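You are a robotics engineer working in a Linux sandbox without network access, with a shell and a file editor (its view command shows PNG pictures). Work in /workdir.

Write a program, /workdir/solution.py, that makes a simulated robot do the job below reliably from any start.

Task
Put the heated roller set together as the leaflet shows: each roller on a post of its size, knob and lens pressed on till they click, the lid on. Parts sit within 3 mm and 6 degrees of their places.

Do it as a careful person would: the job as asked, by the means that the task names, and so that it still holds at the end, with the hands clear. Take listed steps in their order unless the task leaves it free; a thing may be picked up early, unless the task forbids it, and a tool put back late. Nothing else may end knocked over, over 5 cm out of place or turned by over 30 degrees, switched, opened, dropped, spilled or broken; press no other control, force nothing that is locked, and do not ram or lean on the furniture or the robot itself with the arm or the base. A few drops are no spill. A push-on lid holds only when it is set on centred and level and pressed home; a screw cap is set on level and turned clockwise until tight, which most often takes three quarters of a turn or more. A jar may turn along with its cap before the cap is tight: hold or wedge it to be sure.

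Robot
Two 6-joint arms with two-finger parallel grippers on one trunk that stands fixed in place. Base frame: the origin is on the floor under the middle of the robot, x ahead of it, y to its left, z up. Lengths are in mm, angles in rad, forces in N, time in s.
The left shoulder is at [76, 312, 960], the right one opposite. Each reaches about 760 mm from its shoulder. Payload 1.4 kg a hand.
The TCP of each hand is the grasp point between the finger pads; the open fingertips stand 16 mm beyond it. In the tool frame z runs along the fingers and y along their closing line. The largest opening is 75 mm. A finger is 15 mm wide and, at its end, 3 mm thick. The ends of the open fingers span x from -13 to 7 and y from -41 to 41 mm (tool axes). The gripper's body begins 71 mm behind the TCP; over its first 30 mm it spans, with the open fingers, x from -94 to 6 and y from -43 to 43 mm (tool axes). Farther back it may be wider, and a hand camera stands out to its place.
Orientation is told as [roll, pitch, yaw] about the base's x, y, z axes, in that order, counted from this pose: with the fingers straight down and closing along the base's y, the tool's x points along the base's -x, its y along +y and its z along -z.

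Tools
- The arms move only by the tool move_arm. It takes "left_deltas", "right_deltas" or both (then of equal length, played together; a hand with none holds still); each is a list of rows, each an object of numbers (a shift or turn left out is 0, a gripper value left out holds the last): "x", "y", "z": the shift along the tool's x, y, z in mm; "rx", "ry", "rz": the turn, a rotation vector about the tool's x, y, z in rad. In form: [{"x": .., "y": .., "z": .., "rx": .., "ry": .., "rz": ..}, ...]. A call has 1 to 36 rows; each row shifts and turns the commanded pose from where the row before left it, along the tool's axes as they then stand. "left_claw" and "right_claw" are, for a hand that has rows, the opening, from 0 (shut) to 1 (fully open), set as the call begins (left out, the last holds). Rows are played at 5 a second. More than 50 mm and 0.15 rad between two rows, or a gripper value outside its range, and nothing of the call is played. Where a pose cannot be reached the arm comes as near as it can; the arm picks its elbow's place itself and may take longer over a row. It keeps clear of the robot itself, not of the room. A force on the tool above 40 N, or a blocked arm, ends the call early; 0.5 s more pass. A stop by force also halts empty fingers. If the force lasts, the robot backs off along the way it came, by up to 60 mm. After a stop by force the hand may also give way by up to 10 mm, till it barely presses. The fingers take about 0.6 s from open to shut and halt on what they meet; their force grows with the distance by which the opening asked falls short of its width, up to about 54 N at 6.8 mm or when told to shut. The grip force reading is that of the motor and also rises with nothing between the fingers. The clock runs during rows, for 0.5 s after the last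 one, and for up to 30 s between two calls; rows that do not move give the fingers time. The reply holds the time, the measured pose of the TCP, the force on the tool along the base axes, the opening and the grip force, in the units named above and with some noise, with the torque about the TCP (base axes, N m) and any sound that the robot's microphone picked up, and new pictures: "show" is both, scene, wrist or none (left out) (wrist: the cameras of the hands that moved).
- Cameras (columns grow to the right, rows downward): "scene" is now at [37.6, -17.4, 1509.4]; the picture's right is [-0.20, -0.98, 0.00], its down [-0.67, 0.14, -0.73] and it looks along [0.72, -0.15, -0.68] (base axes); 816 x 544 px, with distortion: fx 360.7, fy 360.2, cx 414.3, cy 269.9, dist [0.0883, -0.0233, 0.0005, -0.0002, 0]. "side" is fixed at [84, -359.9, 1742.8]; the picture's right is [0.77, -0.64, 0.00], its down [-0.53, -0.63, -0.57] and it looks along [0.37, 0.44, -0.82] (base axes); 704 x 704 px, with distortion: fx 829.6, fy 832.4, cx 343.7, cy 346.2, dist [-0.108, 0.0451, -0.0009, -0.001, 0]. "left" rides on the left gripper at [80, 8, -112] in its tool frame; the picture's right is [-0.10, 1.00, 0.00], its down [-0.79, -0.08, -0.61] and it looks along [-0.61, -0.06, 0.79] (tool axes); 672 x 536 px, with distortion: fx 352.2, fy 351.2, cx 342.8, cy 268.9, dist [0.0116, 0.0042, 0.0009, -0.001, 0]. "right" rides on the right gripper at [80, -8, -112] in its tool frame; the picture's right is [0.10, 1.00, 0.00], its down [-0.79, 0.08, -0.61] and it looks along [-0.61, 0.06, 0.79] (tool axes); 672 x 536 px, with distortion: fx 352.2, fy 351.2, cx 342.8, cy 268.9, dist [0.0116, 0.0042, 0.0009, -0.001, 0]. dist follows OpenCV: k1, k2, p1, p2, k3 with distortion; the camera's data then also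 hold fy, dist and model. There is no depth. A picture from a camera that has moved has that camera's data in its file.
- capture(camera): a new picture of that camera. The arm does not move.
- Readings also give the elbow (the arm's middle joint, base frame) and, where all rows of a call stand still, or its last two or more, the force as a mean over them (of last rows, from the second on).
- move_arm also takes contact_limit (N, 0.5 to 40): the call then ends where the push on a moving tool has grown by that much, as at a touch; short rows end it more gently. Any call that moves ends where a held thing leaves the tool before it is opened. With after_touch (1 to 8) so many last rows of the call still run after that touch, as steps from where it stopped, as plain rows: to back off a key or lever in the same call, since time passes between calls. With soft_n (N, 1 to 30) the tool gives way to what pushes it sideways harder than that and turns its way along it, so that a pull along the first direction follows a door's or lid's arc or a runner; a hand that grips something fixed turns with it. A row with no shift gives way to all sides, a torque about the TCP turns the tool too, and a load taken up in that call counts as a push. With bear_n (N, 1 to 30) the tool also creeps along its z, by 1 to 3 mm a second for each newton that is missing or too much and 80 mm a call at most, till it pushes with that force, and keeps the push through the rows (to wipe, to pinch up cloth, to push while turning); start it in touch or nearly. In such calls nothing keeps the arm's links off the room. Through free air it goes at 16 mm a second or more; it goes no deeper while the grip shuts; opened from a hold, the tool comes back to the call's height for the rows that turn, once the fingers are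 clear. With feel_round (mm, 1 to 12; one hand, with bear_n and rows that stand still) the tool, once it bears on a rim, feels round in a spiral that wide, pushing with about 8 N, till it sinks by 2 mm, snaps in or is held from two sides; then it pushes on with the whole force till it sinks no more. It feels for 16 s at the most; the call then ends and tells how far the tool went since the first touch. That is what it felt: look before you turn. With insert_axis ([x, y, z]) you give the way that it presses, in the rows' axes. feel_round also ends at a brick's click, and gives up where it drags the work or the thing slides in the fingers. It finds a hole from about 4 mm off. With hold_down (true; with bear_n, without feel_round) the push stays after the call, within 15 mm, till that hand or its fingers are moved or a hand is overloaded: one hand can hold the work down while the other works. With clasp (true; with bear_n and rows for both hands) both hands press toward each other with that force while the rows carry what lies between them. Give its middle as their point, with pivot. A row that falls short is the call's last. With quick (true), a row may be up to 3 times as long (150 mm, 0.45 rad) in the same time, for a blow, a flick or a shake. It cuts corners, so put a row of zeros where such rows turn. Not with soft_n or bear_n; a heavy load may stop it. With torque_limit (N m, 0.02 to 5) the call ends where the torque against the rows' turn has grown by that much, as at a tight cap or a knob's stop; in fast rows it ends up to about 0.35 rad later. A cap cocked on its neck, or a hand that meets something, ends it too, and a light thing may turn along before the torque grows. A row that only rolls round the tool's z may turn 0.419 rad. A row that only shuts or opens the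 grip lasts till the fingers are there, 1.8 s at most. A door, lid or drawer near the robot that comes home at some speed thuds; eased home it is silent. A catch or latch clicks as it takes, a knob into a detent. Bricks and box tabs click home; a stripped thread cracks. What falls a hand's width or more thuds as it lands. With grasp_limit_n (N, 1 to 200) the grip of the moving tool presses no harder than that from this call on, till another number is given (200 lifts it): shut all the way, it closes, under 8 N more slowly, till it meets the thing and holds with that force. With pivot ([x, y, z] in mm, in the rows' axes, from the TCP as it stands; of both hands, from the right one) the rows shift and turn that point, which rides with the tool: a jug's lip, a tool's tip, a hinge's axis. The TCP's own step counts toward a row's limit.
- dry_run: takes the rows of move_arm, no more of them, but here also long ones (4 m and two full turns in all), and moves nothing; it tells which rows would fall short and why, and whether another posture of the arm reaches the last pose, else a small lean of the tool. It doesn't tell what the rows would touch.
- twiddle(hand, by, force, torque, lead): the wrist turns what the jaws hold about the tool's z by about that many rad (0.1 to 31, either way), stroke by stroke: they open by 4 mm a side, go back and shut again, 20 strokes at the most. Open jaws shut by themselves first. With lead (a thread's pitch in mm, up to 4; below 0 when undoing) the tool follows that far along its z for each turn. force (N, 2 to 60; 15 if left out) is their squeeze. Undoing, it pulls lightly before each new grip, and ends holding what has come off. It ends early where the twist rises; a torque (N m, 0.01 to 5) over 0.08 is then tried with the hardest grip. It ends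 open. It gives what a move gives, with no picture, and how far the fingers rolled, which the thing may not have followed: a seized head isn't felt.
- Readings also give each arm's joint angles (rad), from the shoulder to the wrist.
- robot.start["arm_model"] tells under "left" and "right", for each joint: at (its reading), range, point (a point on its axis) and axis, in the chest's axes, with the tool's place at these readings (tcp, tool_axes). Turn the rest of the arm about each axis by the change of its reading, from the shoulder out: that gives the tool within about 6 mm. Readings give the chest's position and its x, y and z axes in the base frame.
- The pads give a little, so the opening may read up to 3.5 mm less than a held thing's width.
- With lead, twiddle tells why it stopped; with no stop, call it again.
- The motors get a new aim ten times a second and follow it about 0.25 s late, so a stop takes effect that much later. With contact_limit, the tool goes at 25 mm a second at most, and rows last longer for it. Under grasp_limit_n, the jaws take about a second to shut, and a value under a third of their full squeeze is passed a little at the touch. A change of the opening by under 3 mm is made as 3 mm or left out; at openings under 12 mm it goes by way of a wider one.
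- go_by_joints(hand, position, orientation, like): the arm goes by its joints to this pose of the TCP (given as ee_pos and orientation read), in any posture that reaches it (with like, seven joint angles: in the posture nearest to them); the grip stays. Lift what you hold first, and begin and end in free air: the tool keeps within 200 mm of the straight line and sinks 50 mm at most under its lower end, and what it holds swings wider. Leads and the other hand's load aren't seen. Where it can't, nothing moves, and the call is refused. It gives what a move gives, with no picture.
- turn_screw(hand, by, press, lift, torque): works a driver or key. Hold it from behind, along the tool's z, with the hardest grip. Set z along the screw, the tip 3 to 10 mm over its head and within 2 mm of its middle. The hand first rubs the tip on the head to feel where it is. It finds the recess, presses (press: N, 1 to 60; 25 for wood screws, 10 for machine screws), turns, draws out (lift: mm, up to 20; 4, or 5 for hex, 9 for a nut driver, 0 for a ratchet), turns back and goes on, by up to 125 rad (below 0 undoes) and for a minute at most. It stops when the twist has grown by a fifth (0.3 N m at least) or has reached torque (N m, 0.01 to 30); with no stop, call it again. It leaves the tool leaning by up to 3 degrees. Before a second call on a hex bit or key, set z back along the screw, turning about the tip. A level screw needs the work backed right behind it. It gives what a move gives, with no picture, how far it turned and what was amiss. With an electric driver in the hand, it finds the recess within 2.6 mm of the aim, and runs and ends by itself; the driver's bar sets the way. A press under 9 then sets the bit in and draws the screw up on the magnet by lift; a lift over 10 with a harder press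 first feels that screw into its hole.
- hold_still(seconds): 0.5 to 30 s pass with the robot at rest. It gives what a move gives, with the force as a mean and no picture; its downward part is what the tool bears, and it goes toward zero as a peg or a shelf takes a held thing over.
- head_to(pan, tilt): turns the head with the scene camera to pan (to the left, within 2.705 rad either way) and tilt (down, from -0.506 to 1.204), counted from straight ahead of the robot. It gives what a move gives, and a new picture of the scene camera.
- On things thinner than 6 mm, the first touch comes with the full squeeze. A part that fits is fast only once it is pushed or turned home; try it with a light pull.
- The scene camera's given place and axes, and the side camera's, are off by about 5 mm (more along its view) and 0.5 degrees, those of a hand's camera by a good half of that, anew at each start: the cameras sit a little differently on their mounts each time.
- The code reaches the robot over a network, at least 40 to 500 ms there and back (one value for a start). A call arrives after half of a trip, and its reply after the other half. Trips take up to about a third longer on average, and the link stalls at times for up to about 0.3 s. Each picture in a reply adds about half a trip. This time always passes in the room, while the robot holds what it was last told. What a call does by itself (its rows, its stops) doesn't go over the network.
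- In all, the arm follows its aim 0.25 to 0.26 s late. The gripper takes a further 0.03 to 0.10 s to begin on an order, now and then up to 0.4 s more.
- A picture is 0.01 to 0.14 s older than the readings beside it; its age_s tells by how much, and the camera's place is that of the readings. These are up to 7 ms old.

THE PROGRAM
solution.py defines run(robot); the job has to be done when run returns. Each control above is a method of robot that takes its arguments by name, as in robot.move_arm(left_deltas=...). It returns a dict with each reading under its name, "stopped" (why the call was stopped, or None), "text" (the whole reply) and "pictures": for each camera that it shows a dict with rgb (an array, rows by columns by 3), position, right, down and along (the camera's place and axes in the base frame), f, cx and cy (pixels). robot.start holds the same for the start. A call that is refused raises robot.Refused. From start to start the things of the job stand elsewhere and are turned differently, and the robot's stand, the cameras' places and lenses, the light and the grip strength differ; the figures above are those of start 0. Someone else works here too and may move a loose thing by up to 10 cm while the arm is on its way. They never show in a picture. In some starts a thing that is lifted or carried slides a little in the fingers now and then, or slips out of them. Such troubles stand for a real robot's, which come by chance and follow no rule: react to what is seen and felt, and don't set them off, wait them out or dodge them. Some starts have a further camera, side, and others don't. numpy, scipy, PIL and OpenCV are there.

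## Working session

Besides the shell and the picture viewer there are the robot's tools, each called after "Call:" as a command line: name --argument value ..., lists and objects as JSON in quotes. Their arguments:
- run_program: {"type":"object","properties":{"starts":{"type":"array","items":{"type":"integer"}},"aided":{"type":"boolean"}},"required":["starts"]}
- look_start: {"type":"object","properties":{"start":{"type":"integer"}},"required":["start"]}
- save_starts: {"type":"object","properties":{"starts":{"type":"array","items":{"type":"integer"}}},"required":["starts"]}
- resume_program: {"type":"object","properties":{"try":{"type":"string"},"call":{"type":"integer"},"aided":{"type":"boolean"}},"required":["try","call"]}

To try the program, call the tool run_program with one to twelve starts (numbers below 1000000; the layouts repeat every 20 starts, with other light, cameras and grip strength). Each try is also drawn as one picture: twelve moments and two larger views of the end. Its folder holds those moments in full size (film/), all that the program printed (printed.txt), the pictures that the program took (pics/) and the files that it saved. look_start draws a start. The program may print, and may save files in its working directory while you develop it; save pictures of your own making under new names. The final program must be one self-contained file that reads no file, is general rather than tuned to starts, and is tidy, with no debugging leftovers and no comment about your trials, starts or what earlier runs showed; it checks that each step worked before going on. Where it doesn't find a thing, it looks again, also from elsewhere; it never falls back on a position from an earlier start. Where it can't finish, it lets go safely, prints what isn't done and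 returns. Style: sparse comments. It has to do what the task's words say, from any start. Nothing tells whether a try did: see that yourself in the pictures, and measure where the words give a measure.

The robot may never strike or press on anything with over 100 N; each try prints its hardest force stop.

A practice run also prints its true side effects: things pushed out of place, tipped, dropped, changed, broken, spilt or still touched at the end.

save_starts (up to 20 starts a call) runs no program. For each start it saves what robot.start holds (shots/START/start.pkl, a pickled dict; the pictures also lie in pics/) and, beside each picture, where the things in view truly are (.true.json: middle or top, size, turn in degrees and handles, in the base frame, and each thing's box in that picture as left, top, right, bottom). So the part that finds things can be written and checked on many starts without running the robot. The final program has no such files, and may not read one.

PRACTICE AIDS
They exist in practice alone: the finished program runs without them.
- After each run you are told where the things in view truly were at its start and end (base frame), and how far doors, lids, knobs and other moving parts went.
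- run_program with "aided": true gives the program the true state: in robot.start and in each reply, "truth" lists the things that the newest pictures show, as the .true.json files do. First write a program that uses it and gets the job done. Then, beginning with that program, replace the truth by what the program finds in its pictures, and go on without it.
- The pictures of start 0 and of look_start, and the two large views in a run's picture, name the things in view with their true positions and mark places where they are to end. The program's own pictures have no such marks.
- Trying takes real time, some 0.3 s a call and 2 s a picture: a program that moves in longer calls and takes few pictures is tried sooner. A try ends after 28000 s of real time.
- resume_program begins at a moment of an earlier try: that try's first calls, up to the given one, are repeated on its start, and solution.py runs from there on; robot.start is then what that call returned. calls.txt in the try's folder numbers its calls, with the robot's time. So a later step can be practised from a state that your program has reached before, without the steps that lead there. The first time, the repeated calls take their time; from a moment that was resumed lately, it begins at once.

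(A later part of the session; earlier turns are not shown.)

```bash
cd /workdir; cat src/e_world.py src/f_bench.py
```

```text
class Frame:
    """A pose T on a parent frame, or on a base that the robot reports; with solids it is a thing."""

    def __init__(self, world, parent=None, T=np.eye(4), doubt=0., solids=(), name=''):
        self.parent, self.T, self.solids, self.name = parent, T, solids, name
        self.base = np.eye(4)
        self.known = True
        self.casts = []
        self.slot = slice(len(world.cov), len(world.cov) + 6)
        world.frames.append(self)
        world.cov = np.pad(world.cov, (0, 6))
        world.loosen(self, doubt)

    @property
    def pose(self):
        return (self.parent.pose if self.parent else self.base) @ self.T

    @property
    def at(self):
        return self.pose[:3, 3]


def spread(shift, angle):
    """Standard deviations for a frame; each may be one number or three, and angles are in degrees."""
    return np.r_[np.ones(3) * shift, np.ones(3) * angle * DEG]


class World:
    """Keeps all frames in one Kalman filter and fits them to the outlines in pictures."""

    def __init__(self):
        self.frames, self.cov = [], np.zeros((0, 0))
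        self.seen = {}

    def things(self):
        return [frame for frame in self.frames if frame.solids and frame.known]

    def loosen(self, frame, doubt):
        self.cov[frame.slot, frame.slot] += np.eye(6) * np.square(doubt)

    def put(self, frame, parent, T, doubt):
        frame.parent, frame.T, frame.known = parent, T, True
        self.cov[frame.slot] = self.cov[:, frame.slot] = 0
        self.loosen(frame, doubt)

    def relative(self, frame, other):
        """How the filter's state moves a frame against another, in the first one's axes."""
        A = np.zeros((6, len(self.cov)))
        back = inv(frame.pose)
        for link, sign in ((frame, 1), (other, -1)):
            while link:
                A[:, link.slot] += sign * adjoint(back @ link.pose)
                link = link.parent
        return A

    def doubt(self, frame, other):
        A = self.relative(frame, other)
        return np.sqrt(np.maximum(np.diag(A @ self.cov @ A.T), 0))

    def attach(self, frame, parent):
        F = np.eye(len(self.cov))
        F[frame.slot] = self.relative(frame, parent)
        self.cov = F @ self.cov @ F.T
        frame.parent, frame.T = parent, inv(parent.pose if parent else np.eye(4)) @ frame.pose

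    def tell(self, frame, parent, T, doubt):
        """Takes in that a frame lies about at T on another."""
        error = inv(parent.pose @ T) @ frame.pose
        A = self.relative(frame, parent)
        gain = self.cov @ A.T @ np.linalg.inv(A @ self.cov @ A.T + np.diag(np.square(doubt)))
        self.step([each.T for each in self.frames], -gain @ np.r_[error[:3, 3], rotvec(error[:3, :3])])
        self.cov = self.cov - gain @ A @ self.cov

    def step(self, poses, change):
        for frame, T in zip(self.frames, poses):
            frame.T = T @ pose(change[frame.slot][:3], turn(change[frame.slot][3:]))

    def save(self):
        return [(frame.parent, frame.T, frame.known) for frame in self.frames], self.cov.copy()

    def restore(self, saved):
        for frame, state in zip(self.frames, saved[0]):
            frame.parent, frame.T, frame.known = state
        self.cov = saved[1].copy()

    def gradients(self, view, edges, things):
        """How far each edge moves across itself, in pixels, when its thing moves in its own axes."""
        camera = view.camera.pose
        local = place(inv(camera), edges.points)
        across = edges.normals * view.focal / local[:, 2:]
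        pull = np.c_[across, -(across * local[:, :2]).sum(1) / local[:, 2]] @ camera[:3, :3].T
        T = np.array([thing.pose for thing in things])[edges.owner]
        return np.hstack([np.einsum('ni,nij->nj', v, T[:, :3, :3])
                          for v in (pull, np.cross(edges.points - T[:, :3, 3], pull))])

    def fit(self, view, skip=()):
        """Draws the frames towards the picture, first by colour from afar and then by all edges."""
        things = [thing for thing in self.things() if thing not in skip]
        poses, change = [frame.T for frame in self.frames], np.zeros(len(self.cov))
        floor = np.diag(spread(.25, .2) ** 2)
        cov = self.cov
        for limit in (22, 13, 8, 5, 3, 2):
            edges = Edges(view, things, skip, 7 if limit > 3 else 4)
            if not len(edges.points):
                break
            links = [self.relative(thing, view.camera) for thing in things]
            J = self.gradients(view, edges, things)
            prior = np.array([A @ self.cov @ A.T for A in links])[edges.owner]
            reach = np.minimum(2 + 3.5 * np.sqrt(np.einsum('ni,nij,nj->n', J, prior, J)), limit)
            if limit > 5 and reach.max() < limit * .7:
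                continue
            offset, score = view.seek(edges, reach)
            score *= (score > .1) * (~np.isin(edges.colours, FAINT) | (reach < 5.5))
            A = np.vstack([links[k] for k in np.unique(edges.owner)])
            first = change
            for _ in range(4):
                H, pull = np.zeros((len(A), len(A))), np.zeros(len(A))
                for n, k in enumerate(np.unique(edges.owner)):
                    these, rows = edges.owner == k, slice(6 * n, 6 * n + 6)
                    miss = offset[these] - J[these] @ (links[k] @ (change - first))
                    weight = score[these] / (1 + (4 * miss / reach[these]) ** 2) / (reach[these] / 3) ** 2
                    own = J[these].T @ (J[these] * weight[:, None])
                    cap = np.linalg.inv(np.eye(6) + own @ floor)
                    H[rows, rows], pull[rows] = cap @ own, cap @ (J[these].T @ (weight * miss))
                gain = self.cov @ A.T @ np.linalg.inv(np.eye(len(A)) + H @ A @ self.cov @ A.T)
                change = gain @ (pull + H @ A @ change)
            self.step(poses, change)
            cov = self.cov - gain @ H @ A @ self.cov
        self.cov = (cov + cov.T) / 2
        self.seen = self.match(view, things, skip)

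    def match(self, view, things, others):
        """For each thing: how many of its telling edges are in view, and the share that is found in place."""
        edges = Edges(view, things, others)
        edges.keep(~np.isin(edges.colours, [*FAINT, 'white']))
        if not len(edges.points):
            return {}
        offset, score = view.seek(edges, np.full(len(edges.points), 2.5))
        found = (score > .1) & (abs(offset) < np.maximum(1.2, .5 * edges.scale))
        return {things[k]: ((edges.owner == k).sum(), found[edges.owner == k].mean()) for k in np.unique(edges.owner)}

    def missing(self):
        return [thing for thing, (count, share) in self.seen.items() if count >= 14 and share < .3]

    def found(self):
        return sum(count * share for count, share in self.seen.values())


class Hand(Arm):
    """An arm with the frames of its tool, camera and fingers as they truly lie."""

    def __init__(self, robot, side, world):
        self.world = world
        self.tool = Frame(world, doubt=spread(5, 3.5))
        self.fingers = [Frame(world, self.tool, solids=finger_shape(way)) for way in (-1, 1)]
        super().__init__(robot, side)
        mount = inv(self.reading) @ camera_pose(robot.start['pictures'][side])
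        self.camera = Frame(world, self.tool, mount, spread(2.5, .3))
        self.pieces = [*self.fingers, Frame(world, self.tool, solids=palm_shape())]
        shapes = [piece.solids for piece in self.pieces]
        self.skins = [np.vstack([solid.skin(step) for solid, step in zip(solids, steps)]) for solids, steps in zip(
            [*shapes[:2], shapes[2] + camera_shape(*mount[:3, 3])], [(5, 10, 16), (5, 10, 16), (16, 25, 10, 14)])]
        self.looked, self.load = self.reading, None
        self.outward = np.sign(self.pivots[1][1])
        self.home = pose(self.pivots[1] * (1, 1, 0) + (210, 50 * self.outward, 1010), tool_axes(10 * DEG, 0))

    def read(self, reply):
        super().read(reply)
        self.tool.base = self.reading
        for finger, way in zip(self.fingers, (-1, 1)):
            finger.T = pose((0, way * self.opening / 2, 0))

    def play(self, *arguments, **options):
        reply = super().play(*arguments, **options)
        if self.load and not self.grips(self.load):
            part, self.load = self.load, None
            self.world.attach(part, None)
            part.known = False
            raise Trouble(f'the {part.name} has slipped out')
        return reply

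    def grips(self, part):
        return part.width - 5.5 < self.opening < part.width + 3

    def points(self, opening):
        return np.vstack([skin + (0, way * opening / 2, 0) for skin, way in zip(self.skins, (-1, 1, 0))])

    def aim(self, T):
        """The reading at which the tool truly lies at T."""
        return T @ inv(self.tool.T)

    def drift(self):
        """The farther it has moved since, the less is known of the tool's error."""
        far, angle = apart(self.reading, self.looked)
        play = min(far + 200 * angle + .1, 1)
        self.world.loosen(self.tool, spread(.5 * play + .015 * far + 10 * angle, .15 * play + .002 * far + 1.2 * angle))
        self.looked = self.reading


class Part(Frame):
    """grip: the height on the part, and how far along the pads it lies. stops: the heights over its seat at
    which it is lined up, to within play; the last lies 5 mm over the edge that it has to pass."""

    def __init__(self, world, name, solids, seat, width, grip, stops, play, clicks=False):
        super().__init__(world, solids=solids, name=name)
        self.seat, self.width, self.grip, self.stops, self.play = seat, width, grip, stops, play
        self.clicks = clicks
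        self.known = self.done = False
        corners = np.vstack([solid.corners for solid in solids])
        self.height, self.half = corners[:, 2].max(), abs(corners[:, :2]).max(0)
        self.round = abs(self.half[0] - self.half[1]) < 1
        self.wide = min(width + 22, 75)
        self.skin = np.vstack([solid.skin(max(6, solid.radius / 8)) for solid in solids])


def grid(span, step):
    line = np.arange(-(span // step), span // step + 1) * step
    return np.stack(np.meshgrid(line, line, [0.]), -1).reshape(-1, 3)


class Bench:
    """What stands where, as the cameras tell it."""

    def __init__(self, robot):
        self.robot = robot
        world = self.world = World()
        self.hands = self.left, self.right = [Hand(robot, side, world) for side in ('left', 'right')]
        self.table = Frame(world)
        self.heater = Frame(world, solids=heater_shape(), name='heater')
        self.heater.known = False
        self.parts = [Part(world, size + ' roller', roller_shape(size), vec(x, SIZES[size][6], DECK),
                           2 * SIZES[size][1], (54, 2), [POST + 5], 2) for size in SIZES for x in POST_ROWS]
        self.parts += [Part(world, 'pin cup', cup_shape(), CUP_RING, 38, (38, 6), [14], 1.4),
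                       Part(world, 'lens', lens_shape(), SOCKET, 13.5, (13, 12), [11], .9, True),
                       Part(world, 'knob', knob_shape(), SHAFT, 25.5, (12, 10), [15], 1, True),
                       Part(world, 'lid', lid_shape(), LID_SEAT, 69, (84, 10), [72, RIM + 7], 1.3)]
        self.random = np.random.default_rng(0)

    def seat(self, part):
        return self.heater.pose @ pose(part.seat)

    def unseen(self, view):
        return [piece for hand in self.hands if hand.camera is not view.camera for piece in hand.pieces]

    def take_in(self, view, guess=None):
        """Fits all to a picture. Where that fails, it tries what else may have happened and keeps the better."""
        world, skip = self.world, self.unseen(view)
        start = world.save()
        world.fit(view, skip)
        share = lambda thing: world.seen.get(thing, (0, 1))[1]
        doubts = [(self.turn_camera, lambda: any(self.rests(thing) for thing in world.missing())),
                  (self.move_heater, lambda: any(self.heater in (thing, thing.parent) for thing in world.missing())),
                  (self.slide_loads, lambda: min(share(hand.load) for hand in self.hands) < .65),
                  (guess, lambda: guess)]
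        for change, wanted in doubts:
            if wanted():
                first, found, seen = world.save(), world.found(), world.seen
                world.restore(start)
                change(view)
                changed = world.save()
                world.fit(view, skip)
                if world.found() > found * 1.03 + 7:
                    print('     took', change.__name__, round(found), round(world.found()))  #dev
                    start = changed
                else:
                    world.restore(first)
                    world.seen = seen
        gone, seen = world.missing(), world.seen
        if gone:
            world.restore(start)
            world.fit(view, skip + gone)
            world.seen = {**seen, **world.seen}

    def scatter(self, view, things, T, doubt):
        """The move, in the axes T, that lays the things' colours best on the picture."""
        edges = Edges(view, things, [thing for thing in self.world.things() if thing not in things], 9).tinted()
        best = np.eye(4)
        for scale, depth in ((2.5, 5), (.6, 3), (.2, 2)) * (len(edges.points) > 5):
            steps = self.random.uniform(-scale, scale, (1200, 6)) * doubt
            moves = np.tile(np.eye(4), (len(steps), 1, 1))
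            moves[1:, :3, 3], moves[1:, :3, :3] = steps[1:, :3], Rotation.from_rotvec(steps[1:, 3:]).as_matrix()
            best = best @ moves[view.likeness(edges, T @ best @ moves @ inv(T), depth).argmax()]
        return best

    def turn_camera(self, view):
        frame = view.camera.parent or view.camera
        things = [thing for thing in self.world.things() if self.rests(thing)]
        doubt = np.sqrt(np.diag(self.world.cov)[frame.slot]) + spread(1.5, .5)
        frame.T = frame.T @ inv(self.scatter(view, things, frame.pose, doubt))

    def slide_loads(self, view):
        for hand in self.hands:
            if hand.load:
                pads = pose(UP * hand.load.grip[1])
                move = self.scatter(view, [hand.load], hand.tool.pose @ pads, spread((5, 0, 5), (0, 6, 0)))
                hand.load.T = pads @ move @ inv(pads) @ hand.load.T
                self.world.loosen(hand.load, spread(2, 3))

    def move_heater(self, view):
        things = [thing for thing in self.world.things() if self.heater in (thing, thing.parent)]
        self.heater.T = self.heater.T @ self.scatter(view, things, self.heater.pose, spread((20, 20, 0), UP * 4))
        self.world.loosen(self.heater, spread((5, 5, 0), UP * 3))

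    def rests(self, thing):
        return thing.parent in (self.table, self.heater)

    def find_heater(self, view):
        """Two of its ring marks give a guess at its place and height; the fit tells which guess holds."""
        world, eye = self.world, view.camera.at
        rings = [(size[0], vec(x, size[6], DECK), size[5] - 3) for size in SIZES.values() for x in POST_ROWS]
        rays = {colour: [ray / -ray[2] for ray in view.blobs(colour) if ray[2] < -.1] for colour, _, _ in rings}
        guesses = []
        for (one, a, _), (other, b, _) in itertools.combinations(rings, 2):
            for ra, rb in itertools.product(rays[one], rays[other]):
                drop = norm(b - a) / (norm(rb - ra) + 1e-9)
                if one != other and 90 < drop < 600:
                    T = upright((0, 0, 0), np.arctan2(*(rb - ra)[1::-1]) - np.arctan2(*(b - a)[1::-1]))
                    guesses.append(shifted(T, eye + drop * ra - place(T, a)))
        if not guesses:
            return False
        guesses, score = np.array(guesses), 0
        around = np.array([turn(UP * k * np.pi / 4)[0] for k in range(8)])
        for colour, middle, radius in rings:
            for kind, r, weight in ((colour, radius, 1), ('white', radius + 10, .25)):
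                points = np.einsum('mij,nj->mni', guesses[:, :3, :3], middle + r * around) + guesses[:, None, :3, 3]
                share = view.sample(cv2.GaussianBlur(view.share(kind), (0, 0), 2), view.project(points))
                score = score + weight * np.sqrt(share.mean(1))
        saved, best = world.save(), (.55, None)
        for T in guesses[np.argsort(-score)[:6]]:
            world.put(self.table, None, pose(UP * T[2, 3]), spread(UP * 40, 0))
            world.put(self.heater, self.table, shifted(T, -UP * T[2, 3]), spread((40, 40, 0), UP * 10))
            world.fit(view, self.unseen(view))
            count, share = world.seen.get(self.heater, (0, 0))
            if count > 40 and share > best[0]:
                best = share, world.save()
            world.restore(saved)
            if best[0] > .8:
                break
        world.restore(best[1] or saved)
        return self.heater.known

    def find(self, part, view):
        """Looks for a part that stands on the table."""
        world, eye = self.world, view.camera.at
        saved, others = world.save(), [thing for thing in world.things() if thing is not part]
        depth = max(2.5, part.half[0] / 10)
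        guesses = []
        for ray in (view.blobs(part.solids[0].colour) if part.round else view.blobs('violet', 200)):
            foot = eye + ray * (self.table.at[2] + part.height / 2 - eye[2]) / ray[2] - UP * part.height / 2
            if ray[2] > -.1 or not self.within_reach(foot):
                continue
            shifts = grid(part.height * .7 + 6, depth * 1.2)
            shifts = shifts[self.gap(foot + shifts + UP * 8, others) > part.half[0] - 4]
            moves = np.tile(np.eye(4), (len(shifts), 1, 1))
            moves[:, :3, 3] = shifts
            for yaw in [0] if part.round else np.arange(-90, 90, 7.5) * DEG:
                world.put(part, self.table, inv(self.table.pose) @ upright(foot, yaw), 0)
                edges = Edges(view, [part], spacing=5 if part.round else 10).tinted()
                if len(moves) and len(edges.points) > 5:
                    score = view.likeness(edges, moves, depth) / max(len(edges.points), .6 * edges.whole[0])
                    guesses.append((score.max(), shifted(part.T, shifts[score.argmax()])))
        best = (.5, None, None)
        for score, T in sorted(guesses, key=lambda guess: -guess[0])[:4]:
            world.restore(saved)
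            if score < .2 or best[0] > .8:
                break
            world.put(part, self.table, T, spread((5, 5, .5), 0 if part.round else UP * 6))
            world.fit(view, others)
            count, share = world.seen.get(part, (0, 0))
            share *= min(1, count / (.5 * Edges(view, [part]).tinted().points.shape[0] + 1))
            if count >= 8 and share > best[0]:
                best = share, world.save()
        world.restore(best[1] or saved)
        return best[1] is not None

    def within_reach(self, point):
        return min(norm(point - hand.pivots[1]) for hand in self.hands) < 790

    def gap(self, points, things):
        """About how far each point is from the nearest of the things."""
        gaps = np.full(len(points), 60.)
        for thing in things:
            local = place(inv(thing.pose), points)
            for solid in thing.solids:
                near = np.linalg.norm(local - solid.middle, axis=1) < solid.radius + 60
                gaps[near] = np.minimum(gaps[near], solid.gap(local[near]))
        return gaps
```

```bash
cd /workdir; cat src/g_moves.py
```

```text
class Mover(Bench):
    """Looking, and moving a hand without touching anything. Poses here are the true ones."""

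    def look(self, hand, guess=None):
        reply = hand.play([], 1, show='wrist')
        for each in self.hands:
            each.read(reply)
            each.drift()
        view = View(reply['pictures'][hand.side], hand.camera)
        if self.heater.known:
            self.take_in(view, guess)
            dev_look(self, hand, view, reply)  #dev
        return view

    def sees(self, thing, least=.35):
        count, share = self.world.seen.get(thing, (0, 0))
        return count * share >= 8 and share >= least

    def obstacles(self, but=None):
        return [thing for thing in self.world.things() if self.rests(thing) and thing is not but]

    def gaps(self, hand, T, opening, but=None):
        """The room between the hand at T and the table, and each thing on it."""
        points = place(T, hand.points(opening))
        return vec(points[:, 2].min() - self.table.at[2] + 3, *[self.gap(points, [thing]).min() for thing in self.obstacles(but)])

    def safe_height(self, hand, goal):
        """How high the tool has to pass on its way to the goal."""
        points = hand.points(hand.opening)
        if hand.load:
            points = np.vstack([points, place(hand.load.T, hand.load.skin)])
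        first, height = hand.tool.pose, -np.inf
        boxes = [place(thing.pose, solid.corners) for thing in self.obstacles() for solid in thing.solids]
        boxes = [(box.min(0) - 15, box.max(0) + 15) for box in boxes]
        for share in np.linspace(0, 1, int(apart(first, goal)[0] / 25) + 3):
            T = between(first, goal, share)
            cloud = place(T, points)
            for low, high in boxes:
                over = ((cloud[:, :2] > low[:2]) & (cloud[:, :2] < high[:2])).all(1)
                if over.any():
                    height = max(height, T[2, 3] + high[2] + 3 - cloud[over, 2].min())
        return height

    def travel(self, hand, goal, **options):
        """Up, across and down."""
        height = self.safe_height(hand, goal)
        ways = [shifted(T, UP * (height - T[2, 3])) for T in (hand.tool.pose, goal) if T[2, 3] < height - 1]
        hand.move(*[hand.aim(T) for T in (*ways, goal)], **options)

    def rise(self, hand, height):
        hand.move(shifted(hand.reading, UP * height), step=10)

    def other(self, hand):
        return self.hands[hand is self.left]

    def park(self, hand):
        if apart(hand.tool.pose, hand.home)[0] > 60:
            self.travel(hand, hand.home)

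    def vantage(self, hand, point, distance, slope, aside, clear=4 * DEG):
        """The tool's pose from which its camera sees the point so far clear of the fingers; None if out of reach."""
        azimuth = hand.bearing(point) + aside
        R = tool_axes(max(58 * DEG + clear - slope, 0), azimuth)
        for far in distance + np.arange(0, 130, 20):
            eye = point - far * vec(np.cos(slope) * np.cos(azimuth), np.cos(slope) * np.sin(azimuth), -np.sin(slope))
            T = pose(eye - R @ hand.camera.T[:3, 3], R)
            if hand.bend(hand.aim(T)) and self.gaps(hand, T, 75).min() > 25 and T[2, 3] > self.table.at[2] + 125:
                return T

    def lookouts(self, near=None):
        """Hands and poses to look from: first round a point, then all over the bench."""
        if near is not None:
            for slope, aside in ((45, 0), (35, 30), (35, -30)):
                for hand in sorted(self.hands, key=lambda hand: norm(hand.pivots[1] - near)):
                    T = self.vantage(hand, near, 300, slope * DEG, aside * DEG)
                    if T is not None:
                        yield hand, T
        for x, y, lean, azimuth in ((370, 130, 24, -12), (270, 130, 0, -12), (350, 400, 24, 20), (450, 130, 35, -25)):
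            for hand in self.hands:
                yield hand, pose((x, y * hand.outward, 1010), tool_axes(lean * DEG, azimuth * DEG * hand.outward))

    def visit(self, hand, T):
        self.park(self.other(hand))
        self.travel(hand, T, **hand.claw(75))
        return self.look(hand)

    def close_in(self, hand, frame, goal, within, twist=None):
        """Brings a frame that rides with the hand to its goal, going by the readings."""
        for _ in range(5):
            miss, angle = goal() - frame.at, twist and twist()
            miss[2] *= abs(miss[2]) > 1.5 * within + .5
            if max(norm(miss), 90 * abs(angle or 0)) < within:
                break
            if norm(miss) > 6:
                hand.move(upright(frame.at + miss, angle or 0) @ pose(-frame.at) @ hand.reading, step=8)
            else:
                hand.nudge(frame.at, miss, angle)

    def align(self, hand, eye, frame, goal, within, twist=None):
        """Looks and corrects till a frame that rides with the hand stands over its goal."""
        for left in range(5, -1, -1):
            miss = goal() - frame.at
            print('    align', -miss, twist and round(twist() / DEG, 1))  #dev
            if max(norm(miss[:2]), 90 * abs(twist()) if twist else 0) < within * (1 if left > 2 else 1.7):
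                return
            if left:
                self.close_in(hand, frame, goal, within * .8, twist)
                self.look(eye)
        raise Trouble(f'the {hand.side} hand could not be lined up')


LEANS = np.arange(16, 61, 4) * DEG


class Planner(Mover):
    """Chooses the hand for a part and how it leans. A part keeps its lean in the hand from start to end."""

    def hold(self, part, T, lean, azimuth):
        """The tool's pose with the pads round the part, which stands at T."""
        R = tool_axes(lean, azimuth if part.round else azimuth + half_turn(heading(T) - azimuth))
        return pose(place(T, UP * part.grip[0]) - R[:, 2] * part.grip[1], R)

    def holds(self, hand, part, T, opening):
        """For each lean: what the best hold on the part at T costs, and its azimuth."""
        straight = hand.bearing(T[:3, 3])
        asides = vec(0, 10, -10, 20, -20, 30, -30, 45, -45, 60, -60) * DEG if part.round else [half_turn(heading(T) - straight)]
        table = np.full((len(LEANS), 2), np.inf)
        for row, lean in zip(table, LEANS):
            for aside in asides:
                goal = self.hold(part, T, lean, straight + aside)
                if abs(aside) >= row[0]:
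                    break
                bend = min(hand.bend(hand.aim(shifted(goal, UP * z))) for z in (0, 50))
                if not bend:
                    if aside == 0:
                        break
                    continue
                gaps = self.gaps(hand, goal, opening, part)
                cost = abs(aside) + 3 * max(.95 - bend, 0) + .04 * (np.maximum(8 - gaps, 0) ** 2).sum()
                if gaps.min() > 0 and cost < row[0]:
                    row[:] = cost, straight + aside
        table[:, 0] += 2 * (LEANS - 24 * DEG) ** 2
        return table

    def leg(self, here, there):
        """The cost, the lean and the two azimuths of the best way from one place to another."""
        k = (here[:, 0] + there[:, 0]).argmin()
        return here[k, 0] + there[k, 0], LEANS[k], here[k, 1], there[k, 1]

    def spots(self, part, *hands):
        """Free places on the table, between those where things have stood; the handiest first."""
        hull = ConvexHull(self.footprints)
        points = grid(400, 15) + (*self.footprints.mean(0), self.table.at[2])
        points = points[(points[:, :2] @ hull.equations[:, :2].T + hull.equations[:, 2]).max(1) < -12]
        foot = part.skin[part.skin[:, 2] < 3] + UP * 10
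        for point in sorted(points, key=lambda point: sum(norm(point - hand.pivots[1]) ** 2 for hand in hands)):
            T = upright(point, np.mean([hand.bearing(point) for hand in (hands[0], *hands)]))
            if self.gap(place(T, foot), self.obstacles(part)).min() > (35 if part.round else 15):
                yield T

    def plan(self, part):
        """The hand, its lean, its azimuths, and the spot if the part has to be passed on by way of the table."""
        seat = self.seat(part)
        here = {hand: self.holds(hand, part, part.pose, part.wide) for hand in self.hands}
        there = {hand: self.holds(hand, part, seat, min(part.width + 7, 75)) for hand in self.hands}
        best = min(((*self.leg(here[hand], there[hand]), hand, None) for hand in self.hands), key=lambda way: way[0])
        taker = min(self.hands, key=lambda hand: there[hand][:, 0].min())
        giver, extra = min(self.hands, key=lambda hand: here[hand][:, 0].min()), 2.5
        if best[0] > there[taker][:, 0].min() + here[giver][:, 0].min() + extra:
            for spot in itertools.islice(self.spots(part, taker, giver), 0, 18, 3):
                first = self.leg(here[giver], self.holds(giver, part, spot, part.wide))
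                cost = first[0] + self.leg(self.holds(taker, part, spot, part.wide), there[taker])[0] + extra
                if cost < best[0]:
                    best = cost, *first[1:], giver, spot
        if best[0] == np.inf:
            raise Trouble(f'no hand can take the {part.name} to its place')
        print('plan', part.name, best[4].side, round(best[0], 1), vec(*best[1:4]) / DEG, best[5] is not None and (best[5][:3, 3], round(heading(best[5]) / DEG)))  #dev
        return best[1:]
```

```bash
cd /workdir; cat src/h_job.py src/z_dev.py; cat dev/replay.py dev/m.py dev/q.py dev/ed.py
```

```text
class Job(Planner):
    def survey(self):
        """Finds the heater and the parts, and lets each hand see how it truly lies."""
        for count, (hand, T) in enumerate(self.lookouts(), 1):
            view = self.visit(hand, T)
            if self.heater.known or self.find_heater(view):
                for part in self.parts:
                    part.known or self.find(part, view)
                if count >= 2 and all(part.known for part in self.parts):
                    break
        if not self.heater.known:
            raise Trouble('the heater was not found')
        self.footprints = np.vstack([place(thing.pose, thing.solids[0].corners) for thing in self.obstacles()])[:, :2]
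        print('found', [(part.name[:3], part.at.round().tolist()) for part in self.parts if part.known], self.heater.at)  #dev

    def search(self, part):
        """Looks for a part from one place after another, in its seat and on the table."""
        near = part.at * (1, 1, 0) + UP * self.table.at[2]
        for hand, T in self.lookouts(near + UP * 30 if self.within_reach(near) else None):
            view = self.visit(hand, T)
            if self.find_seated(part, view) or self.find(part, view):
                return
        raise Trouble(f'the {part.name} was not found')

    def find_seated(self, part, view):
        saved = self.world.save()
        self.world.put(part, self.heater, pose(part.seat), spread(1, 1.5))
        self.world.fit(view, self.unseen(view))
        if self.sees(part, .6):
            return True
        self.world.restore(saved)
        return False

    def confirm(self, part, view, planned):
        """Makes sure that a part still stands where the plan has it."""
        if not self.sees(part):
            part.known = False
            self.find(part, view)
        if not part.known or apart(part.pose, planned)[0] > 15:
            raise Trouble(f'the {part.name} is not where it was')

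    def pick(self, hand, part, lean, azimuth):
        planned = part.pose
        goal = lambda z=0: shifted(self.hold(part, part.pose, lean, azimuth), UP * z)
        twist = None if part.round else lambda: half_turn(heading(part.pose) - np.arctan2(-hand.tool.pose[0, 1], hand.tool.pose[1, 1]))
        over = part.height - part.grip[0] + 24 - part.grip[1]
        self.park(self.other(hand))
        self.travel(hand, goal(over + 22), **hand.claw(part.wide))
        self.confirm(part, self.look(hand), planned)
        hand.move(hand.aim(goal(over)), step=10)
        self.confirm(part, self.look(hand), planned)
        self.align(hand, hand, hand.tool, lambda: goal(over)[:3, 3], min((part.wide - part.width) / 2.5 + .1, 6), twist)
        hand.move(hand.aim(goal()), step=8)
        self.close_in(hand, hand.tool, lambda: goal()[:3, 3], min(.8 + part.height / 40, 2), twist)
        print('    grasp miss', hand.tool.at - goal()[:3, 3])  #dev
        hand.grip(0)
        print('    opening', hand.opening)  #dev
        if not hand.grips(part):
            hand.grip(part.wide)
            raise Trouble(f'the {part.name} is not in the grip')
        self.world.loosen(part, spread((1.2, 1.2, .3), 1))
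        self.look(hand)
        self.world.attach(part, hand.tool)
        self.world.loosen(part, spread(.3, .5))
        hand.load = part

    def carry_pose(self, hand, T, azimuth):
        """The tool's pose at which its load stands upright at T."""
        part = hand.load
        R = swing(part.pose[:3, 2], UP) @ hand.tool.pose[:3, :3]
        R = turn(UP * (azimuth - np.arctan2(-R[0, 1], R[1, 1]))) @ R
        if not part.round:
            R = turn(UP * half_turn(heading(T) - heading(R @ part.T[:3, :3]))) @ R
        return pose(T[:3, 3] - R @ part.T[:3, 3], R)

    def touch_down(self, hand, T, azimuth):
        """Gives how far over T the load has come to rest."""
        hand.move(hand.aim(self.carry_pose(hand, shifted(T, -4 * UP), azimuth)), step=6, learn=False)
        hand.bear(5)
        print('    down', hand.load.at - T[:3, 3], hand.load.pose[:2, 2] * 57, hand.force)  #dev
        return hand.load.at[2] - T[2, 3]

    def insert(self, hand, eye, azimuth):
        """Lines the load up at each stop and lowers it into its seat; anew if it comes to rest on an edge."""
        part, stops = hand.load, hand.load.stops
        for ahead in (0, 1.5, -1.5, 0, 3, -3):
            at = lambda z: shifted(self.seat(part), turn(UP * azimuth) @ (ahead, 0, z))
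            for z in stops:
                hand.move(hand.aim(self.carry_pose(hand, at(z), azimuth)), step=8)
                self.close_in(hand, part, lambda: at(z)[:3, 3], 2.5, self.twist(part))
                self.look(eye)
                self.align(hand, eye, part, lambda: at(z)[:3, 3], part.play, self.twist(part))
                hand.nudge(part.at, at(z - 8)[:3, 3] - part.at)
            stops = stops[-1:]
            if self.touch_down(hand, at(0), azimuth) < stops[0] - 6.5 and (part.round or self.centre(hand, eye)):
                return
            hand.bear(0)
        raise Trouble(f'the {part.name} does not go in')

    def twist(self, part):
        return None if part.round else lambda: half_turn(heading(self.heater.pose) - heading(part.pose))

    def centre(self, hand, eye):
        """The rim leaves the lid some room, so it is lifted a little, lined up and set down again."""
        lid = hand.load
        corners = lid.solids[0].corners[lid.solids[0].corners[:, 2] < .1]
        for within in (1.3, 1.3, 1.7, 2):
            self.look(eye)
            print('    corners', place(inv(self.seat(lid)) @ lid.pose, corners)[:, 2].max())  #dev
            if place(inv(self.seat(lid)) @ lid.pose, corners)[:, 2].max() > RIM - 1.5:
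                break
            if self.seated(lid, within):
                return True
            hand.bear(0)
            self.align(hand, eye, lid, lambda: place(self.seat(lid), UP * 3), 1, self.twist(lid))
            hand.nudge(lid.at, place(self.seat(lid), -3 * UP) - lid.at)
        return False

    def watch(self, eye, point):
        """The lid blinds the hand that holds it, so the other one looks on."""
        for aside in (10, 0, -10):
            T = self.vantage(eye, point + UP * 45, 400, 32 * DEG, aside * DEG * -eye.outward, 12 * DEG)
            if T is not None:
                return self.travel(eye, T, **eye.claw(75))
        raise Trouble('the heater cannot be watched')

    def open_up(self, hand, part):
        """Takes the push off, and opens the fingers as far as there is room."""
        hand.bear(0)
        hand.load = None
        openings = np.linspace(part.wide, min(part.width + 7, 75), 4)
        hand.grip(next((o for o in openings if self.gaps(hand, hand.tool.pose, o, part).min() > 2), openings[-1]))

    def press(self, part):
        """Presses a part home with the shut fingertips, harder and harder till it clicks."""
        ways = [(cost + 3 * lean, lean, azimuth, hand) for hand in self.hands
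                for lean, (cost, azimuth) in zip(LEANS, self.holds(hand, part, shifted(part.pose, UP * 10), 0))]
        cost, lean, azimuth, hand = min(ways, key=lambda way: way[0])
        if cost == np.inf:
            raise Trouble(f'no hand can press the {part.name}')
        print('plan press', hand.side, lean / DEG, azimuth / DEG)  #dev
        R = tool_axes(lean, azimuth)
        goal = lambda z: pose(part.at + UP * (part.height + z) - R @ (5, 0, 16), R)
        self.park(self.other(hand))
        self.travel(hand, goal(25), **hand.claw(0))
        self.look(hand)
        hand.move(hand.aim(goal(8)), step=8)
        self.close_in(hand, hand.tool, lambda: goal(8)[:3, 3], 2.5)
        self.look(hand)
        self.align(hand, hand, hand.tool, lambda: goal(8)[:3, 3], 1.2)
        hand.nudge(hand.tool.at, goal(0)[:3, 3] - hand.tool.at)
        hand.move(hand.aim(goal(-4)), step=6, learn=False)
        for force in (5, 17, 23, 28, 34):
            if not hand.snapped:
                hand.bear(force)
                print('    press', force, hand.force, hand.snapped, hand.tool.at - goal(0)[:3, 3])  #dev
        hand.bear(0)
        self.rise(hand, 35)
        self.world.loosen(part, spread(1, 2))
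        self.look(hand)
        part.known = self.sees(part)

    def seated(self, part, within=2.4):
        """The seats of the round parts leave them no room to lie aside, so only the lid has to be centred."""
        T = inv(self.seat(part)) @ part.pose
        off = T[:3, 3]
        print('    seated?', off, T[:2, 2] * 57, round(half_turn(heading(T)) / DEG, 1), self.world.seen.get(part))  #dev
        centred = norm(off[:2]) < 4 if part.round else norm(off[:2]) < within and abs(half_turn(heading(T))) < 3 * DEG
        return centred and abs(off[2]) < 2.7 and T[2, 2] > np.cos(5 * DEG)

    def pass_on(self, hand, part, spot, azimuth):
        """Puts the load down on the table."""
        world = self.world
        self.park(self.other(hand))
        on_table = lambda: upright((*spot[:2, 3], self.table.at[2]), heading(spot))
        self.travel(hand, self.carry_pose(hand, shifted(on_table(), UP * 18), azimuth))
        self.look(hand)
        self.touch_down(hand, on_table(), azimuth)
        self.open_up(hand, part)
        world.attach(part, self.table)
        world.loosen(part, spread(1, 3))
        world.tell(part, self.table, upright(part.T[:3, 3] * (1, 1, 0), heading(part.T)), spread((99, 99, .3), (.1, .1, 99)))
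        self.rise(hand, 40)
        self.look(hand)

    def fit_in(self, hand, part, azimuth):
        world, eye = self.world, hand
        seat = self.seat(part)
        self.travel(hand, self.carry_pose(hand, shifted(seat, UP * (part.stops[0] + 16)), azimuth))
        if not part.round:
            eye = self.other(hand)
            self.watch(eye, seat[:3, 3])
        self.look(eye)
        self.insert(hand, eye, azimuth)
        self.open_up(hand, part)
        world.attach(part, self.heater)
        world.loosen(part, spread(1.5, 2))
        world.loosen(self.heater, spread((.7, .7, 0), UP * .3))
        self.rise(hand, 40)

        def dropped_home(view):
            world.put(part, self.heater, pose(part.seat), spread(1, 1.5))

        self.look(eye, dropped_home)
        part.known = self.sees(part, .6)

    def in_place(self, part):
        return part.known and part.parent is self.heater and self.seated(part)

    def advance(self, part):
        """One step towards having the part in its place."""
        if not part.known:
            return self.search(part)
        if self.in_place(part):
            return self.press(part)
        lean, here, there, hand, spot = self.plan(part)
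        self.pick(hand, part, lean, here)
        if spot is None:
            self.fit_in(hand, part, there)
        else:
            self.pass_on(hand, part, spot, there)

    def put_aside(self, hand):
        part = hand.load
        for spot in self.spots(part, hand):
            T = self.carry_pose(hand, spot, heading(spot))
            if hand.bend(hand.aim(T)) and self.gaps(hand, T, part.wide).min() > 3:
                return self.pass_on(hand, part, spot, heading(spot))

    def free_hands(self):
        """Puts down what a hand still holds, and lifts the hands clear."""
        for hand in self.hands:
            if hand.load:
                self.put_aside(hand)
            elif self.table.at[2] and self.gaps(hand, hand.tool.pose, hand.opening).min() < 15:
                self.rise(hand, 45)

    def assemble(self):
        self.survey()
        for part in self.parts:
            self.left.snapped = self.right.snapped = False
            for _ in range(9):
                try:
                    self.advance(part)
                except Trouble as trouble:
                    print(f'Trying again: {trouble}.')
                    self.free_hands()
                part.done = self.in_place(part) and (not part.clicks or self.left.snapped or self.right.snapped)
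                if part.done:
                    break
            else:
                raise Trouble(f'the {part.name} could not be put in its place')


def run(robot):
    job = Job(robot)
    try:
        job.assemble()
    except (Trouble, robot.Refused) as trouble:
        print(f'Stopped: {trouble}.')
    try:
        job.free_hands()
        for hand in job.hands:
            job.park(hand)
    except (Trouble, robot.Refused) as trouble:
        print(f'The hands could not be cleared: {trouble}.')
    left = [part.name for part in job.parts if not part.done]
    print('Not done: ' + ', '.join(left) + '.' if left else 'The roller set is put together.')




import pickle as _pk, time as _tm, traceback as _tb, builtins as _bi
_out = open('log.txt', 'w')
def print(*a):
    _bi.print(*a, file=_out, flush=True)
    if not str(a[0]).startswith(('  ', 'plan', 'found')): _bi.print(*a)
class _Log:
    def __init__(s, robot):
        s._r = robot; s.start = robot.start; s.Refused = robot.Refused; s.calls = []; s.truth = {}
        s._f = open('calls.pkl', 'wb'); s._put(('start', {}, robot.start))
    def _put(s, x):
        r = dict(x[2]); pics = {}
        for k, p in r.get('pictures', {}).items():
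            pics[k] = dict(p, rgb=cv2.imencode('.png', p['rgb'])[1])
        r['pictures'] = pics; _pk.dump((x[0], x[1], r), s._f); s._f.flush()
    def __getattr__(s, n):
        def f(**k):
            r = getattr(s._r, n)(**k); s.calls.append(n); s._put((n, k, r)); s.last = r
            if r.get('stopped'): print('   #%d STOPPED' % len(s.calls), r['stopped'][:150])
            if r.get('heard'): print('   #%d heard' % len(s.calls), r['heard'])
            return r
        return f
_run = run
def run(robot):
    np.set_printoptions(precision=1, suppress=True, linewidth=200)
    t = _tm.time(); r = _Log(robot)
    try: _run(r)
    except Exception: print(_tb.format_exc())
    print('calls', len(r.calls), 'clock', r.last['clock'], 'real', round(_tm.time() - t), 'cpu', round(_tm.process_time()))


def dev_look(B,H,v,reply):
    n=len(B.robot.calls);rgb=reply['pictures'][H.side if H else 'scene']['rgb']
    im=np.ascontiguousarray(rgb[:,:,::-1]);im=cv2.resize(im,None,fx=1.5,fy=1.5,interpolation=cv2.INTER_CUBIC)
    sk=B.unseen(v);e=Edges(v,[t for t in B.world.things() if t not in sk],sk)
    if len(e.points):
        o,s=v.seek(e,np.full(len(e.points),2.5))
        for u,oo,ss in zip(e.pixels,o,s):cv2.circle(im,tuple(((u+.5)*1.5-.5).round().astype(int).tolist()),1,(0,255,0) if ss>.1 and abs(oo)<1.2 else (0,0,255),-1)
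    cv2.imwrite('o%03d.jpg'%n,im)
    F=B.world.frames
    with open('states.pkl','ab') as f:_pk.dump((n,H.side if H else 'scene',[(fr.name,fr.known,fr.pose,F.index(fr.parent) if fr.parent else -1,fr.T,fr.base) for fr in F],B.world.cov.astype('f4'),[h.load and F.index(h.load) for h in B.hands]),f)
    tr='';T=reply.get('truth') or []
    he=[t for t in T if 'heater' in t['name']]
    if he:B.robot.truth['h']=he[0]
    he=B.robot.truth.get('h')
    for h in B.hands:
        c=[t for t in T if h.load and h.load.name.split()[-1]==t['name'].split()[-1]]
        if c and he:
            p=place(inv(B.heater.pose)@h.load.pose,UP*h.load.height/2);p=place(upright(vec(*he['centre'][:2],748),half_turn((he['yaw']+90)*DEG)),p)
            t=min(c,key=lambda t:norm(p-t['centre']));tr=f" | err {p-t['centre']} tilt {t['tilt']}/{np.arccos(min(1,h.load.pose[2,2]))/DEG:.1f}"
    print('    look #%d'%n,H.side[0] if H else 's',H.tool.T[:3,3] if H else '',rotvec(H.tool.T[:3,:3])/DEG if H else '',' '.join(f'{t.name[:3]}:{c}/{s:.1f}' for t,(c,s) in B.world.seen.items() if t.name)+tr)
"""python3 dev/replay.py RUN SOLUTION [hook.py] [stop call]: replays logged replies through a build."""
import sys,os,pickle
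sys.path.insert(0,'/workdir/dev')
from calls import load
run_,sol=sys.argv[1:3]
L=load(f'/workdir/runs/{run_}/calls.pkl')
os.makedirs('/tmp/rp_'+run_,exist_ok=True);src=open(sol).read();hook=open(sys.argv[3]).read() if len(sys.argv)>3 else ''
stop=int(sys.argv[4]) if len(sys.argv)>4 else len(L)-1
os.chdir('/tmp/rp_'+run_)
if os.path.exists('states.pkl'):os.remove('states.pkl')
class End(BaseException):pass
class R:
    class Refused(Exception):pass
    start=L[0][2];n=0
    def __getattr__(s,name):
        def f(**k):
            R.n+=1
            if R.n>stop:raise End
            a,kk,r=L[R.n]
            if {x:len(v) if isinstance(v,list) else v for x,v in kk.items() if 'claw' not in x}!={x:len(v) if isinstance(v,list) else v for x,v in k.items() if 'claw' not in x}:
                G['print']('   DIVERGED at',R.n)
                if ('show' in kk)!=('show' in k):raise End
            return r
        return f
G={'__name__':'sol','R':R}
exec(compile(src,sol,'exec'),G);G['_Log']._put=lambda s,x:None
exec(hook,G)
try:G['run'](R())
except End:pass
import sys,cv2
sys.path.insert(0,'/workdir/dev')
from mont import mont
d=sys.argv[1];ns=sys.argv[2:]
ims=[cv2.imread(f'/workdir/runs/{d}/o{int(n):03d}.jpg') for n in ns]
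ims=[i[:600,110:900] if i.shape[1]==1008 else i[::-1,::-1] for i in ims]
mont(ims,'/workdir/v/a.jpg',2,True,ns)
import sys,numpy as np
sys.path.insert(0,'/workdir/dev')
from calls import load
np.set_printoptions(precision=1,suppress=True,linewidth=200)
L=load(f'/workdir/runs/{sys.argv[1]}/calls.pkl',False);s=sys.argv[2];name=sys.argv[5] if len(sys.argv)>5 else 'xx'
for i in range(int(sys.argv[3]),int(sys.argv[4])+1):
    n,k,r=L[i];q=np.array(r[s+'_joint angles'])[[0,1,3,4,5,6]];q0=np.array(L[i-1][2][s+'_joint angles'])[[0,1,3,4,5,6]]
    t=[(x['centre'],x['tilt'],x['foot_top_z']) for x in r.get('truth',[]) if any(w in x['name'] for w in name.split(','))]
    print(i,r['clock'],len(k.get(s+'_deltas',[])),'P' if r['pictures'] else ' ',np.array(r[s+'_ee_pos']),((q-q0)*1000).round().astype(int),r[s+'_opening'],np.array(r.get(s+'_mean force',[0])),r.get('heard',''),'STOP' if r['stopped'] else '',t)
def sub(f,a,b,cnt=1):
    f='/workdir/src/'+f;s=open(f).read();assert s.count(a)>=1,(f,a);open(f,'w').write(s.replace(a,b,cnt))
def cut(f,a,b,new):
    f='/workdir/src/'+f;s=open(f).read();i=s.index(a);j=s.index(b,i) if b else len(s);open(f,'w').write(s[:i]+new+s[j:])
```

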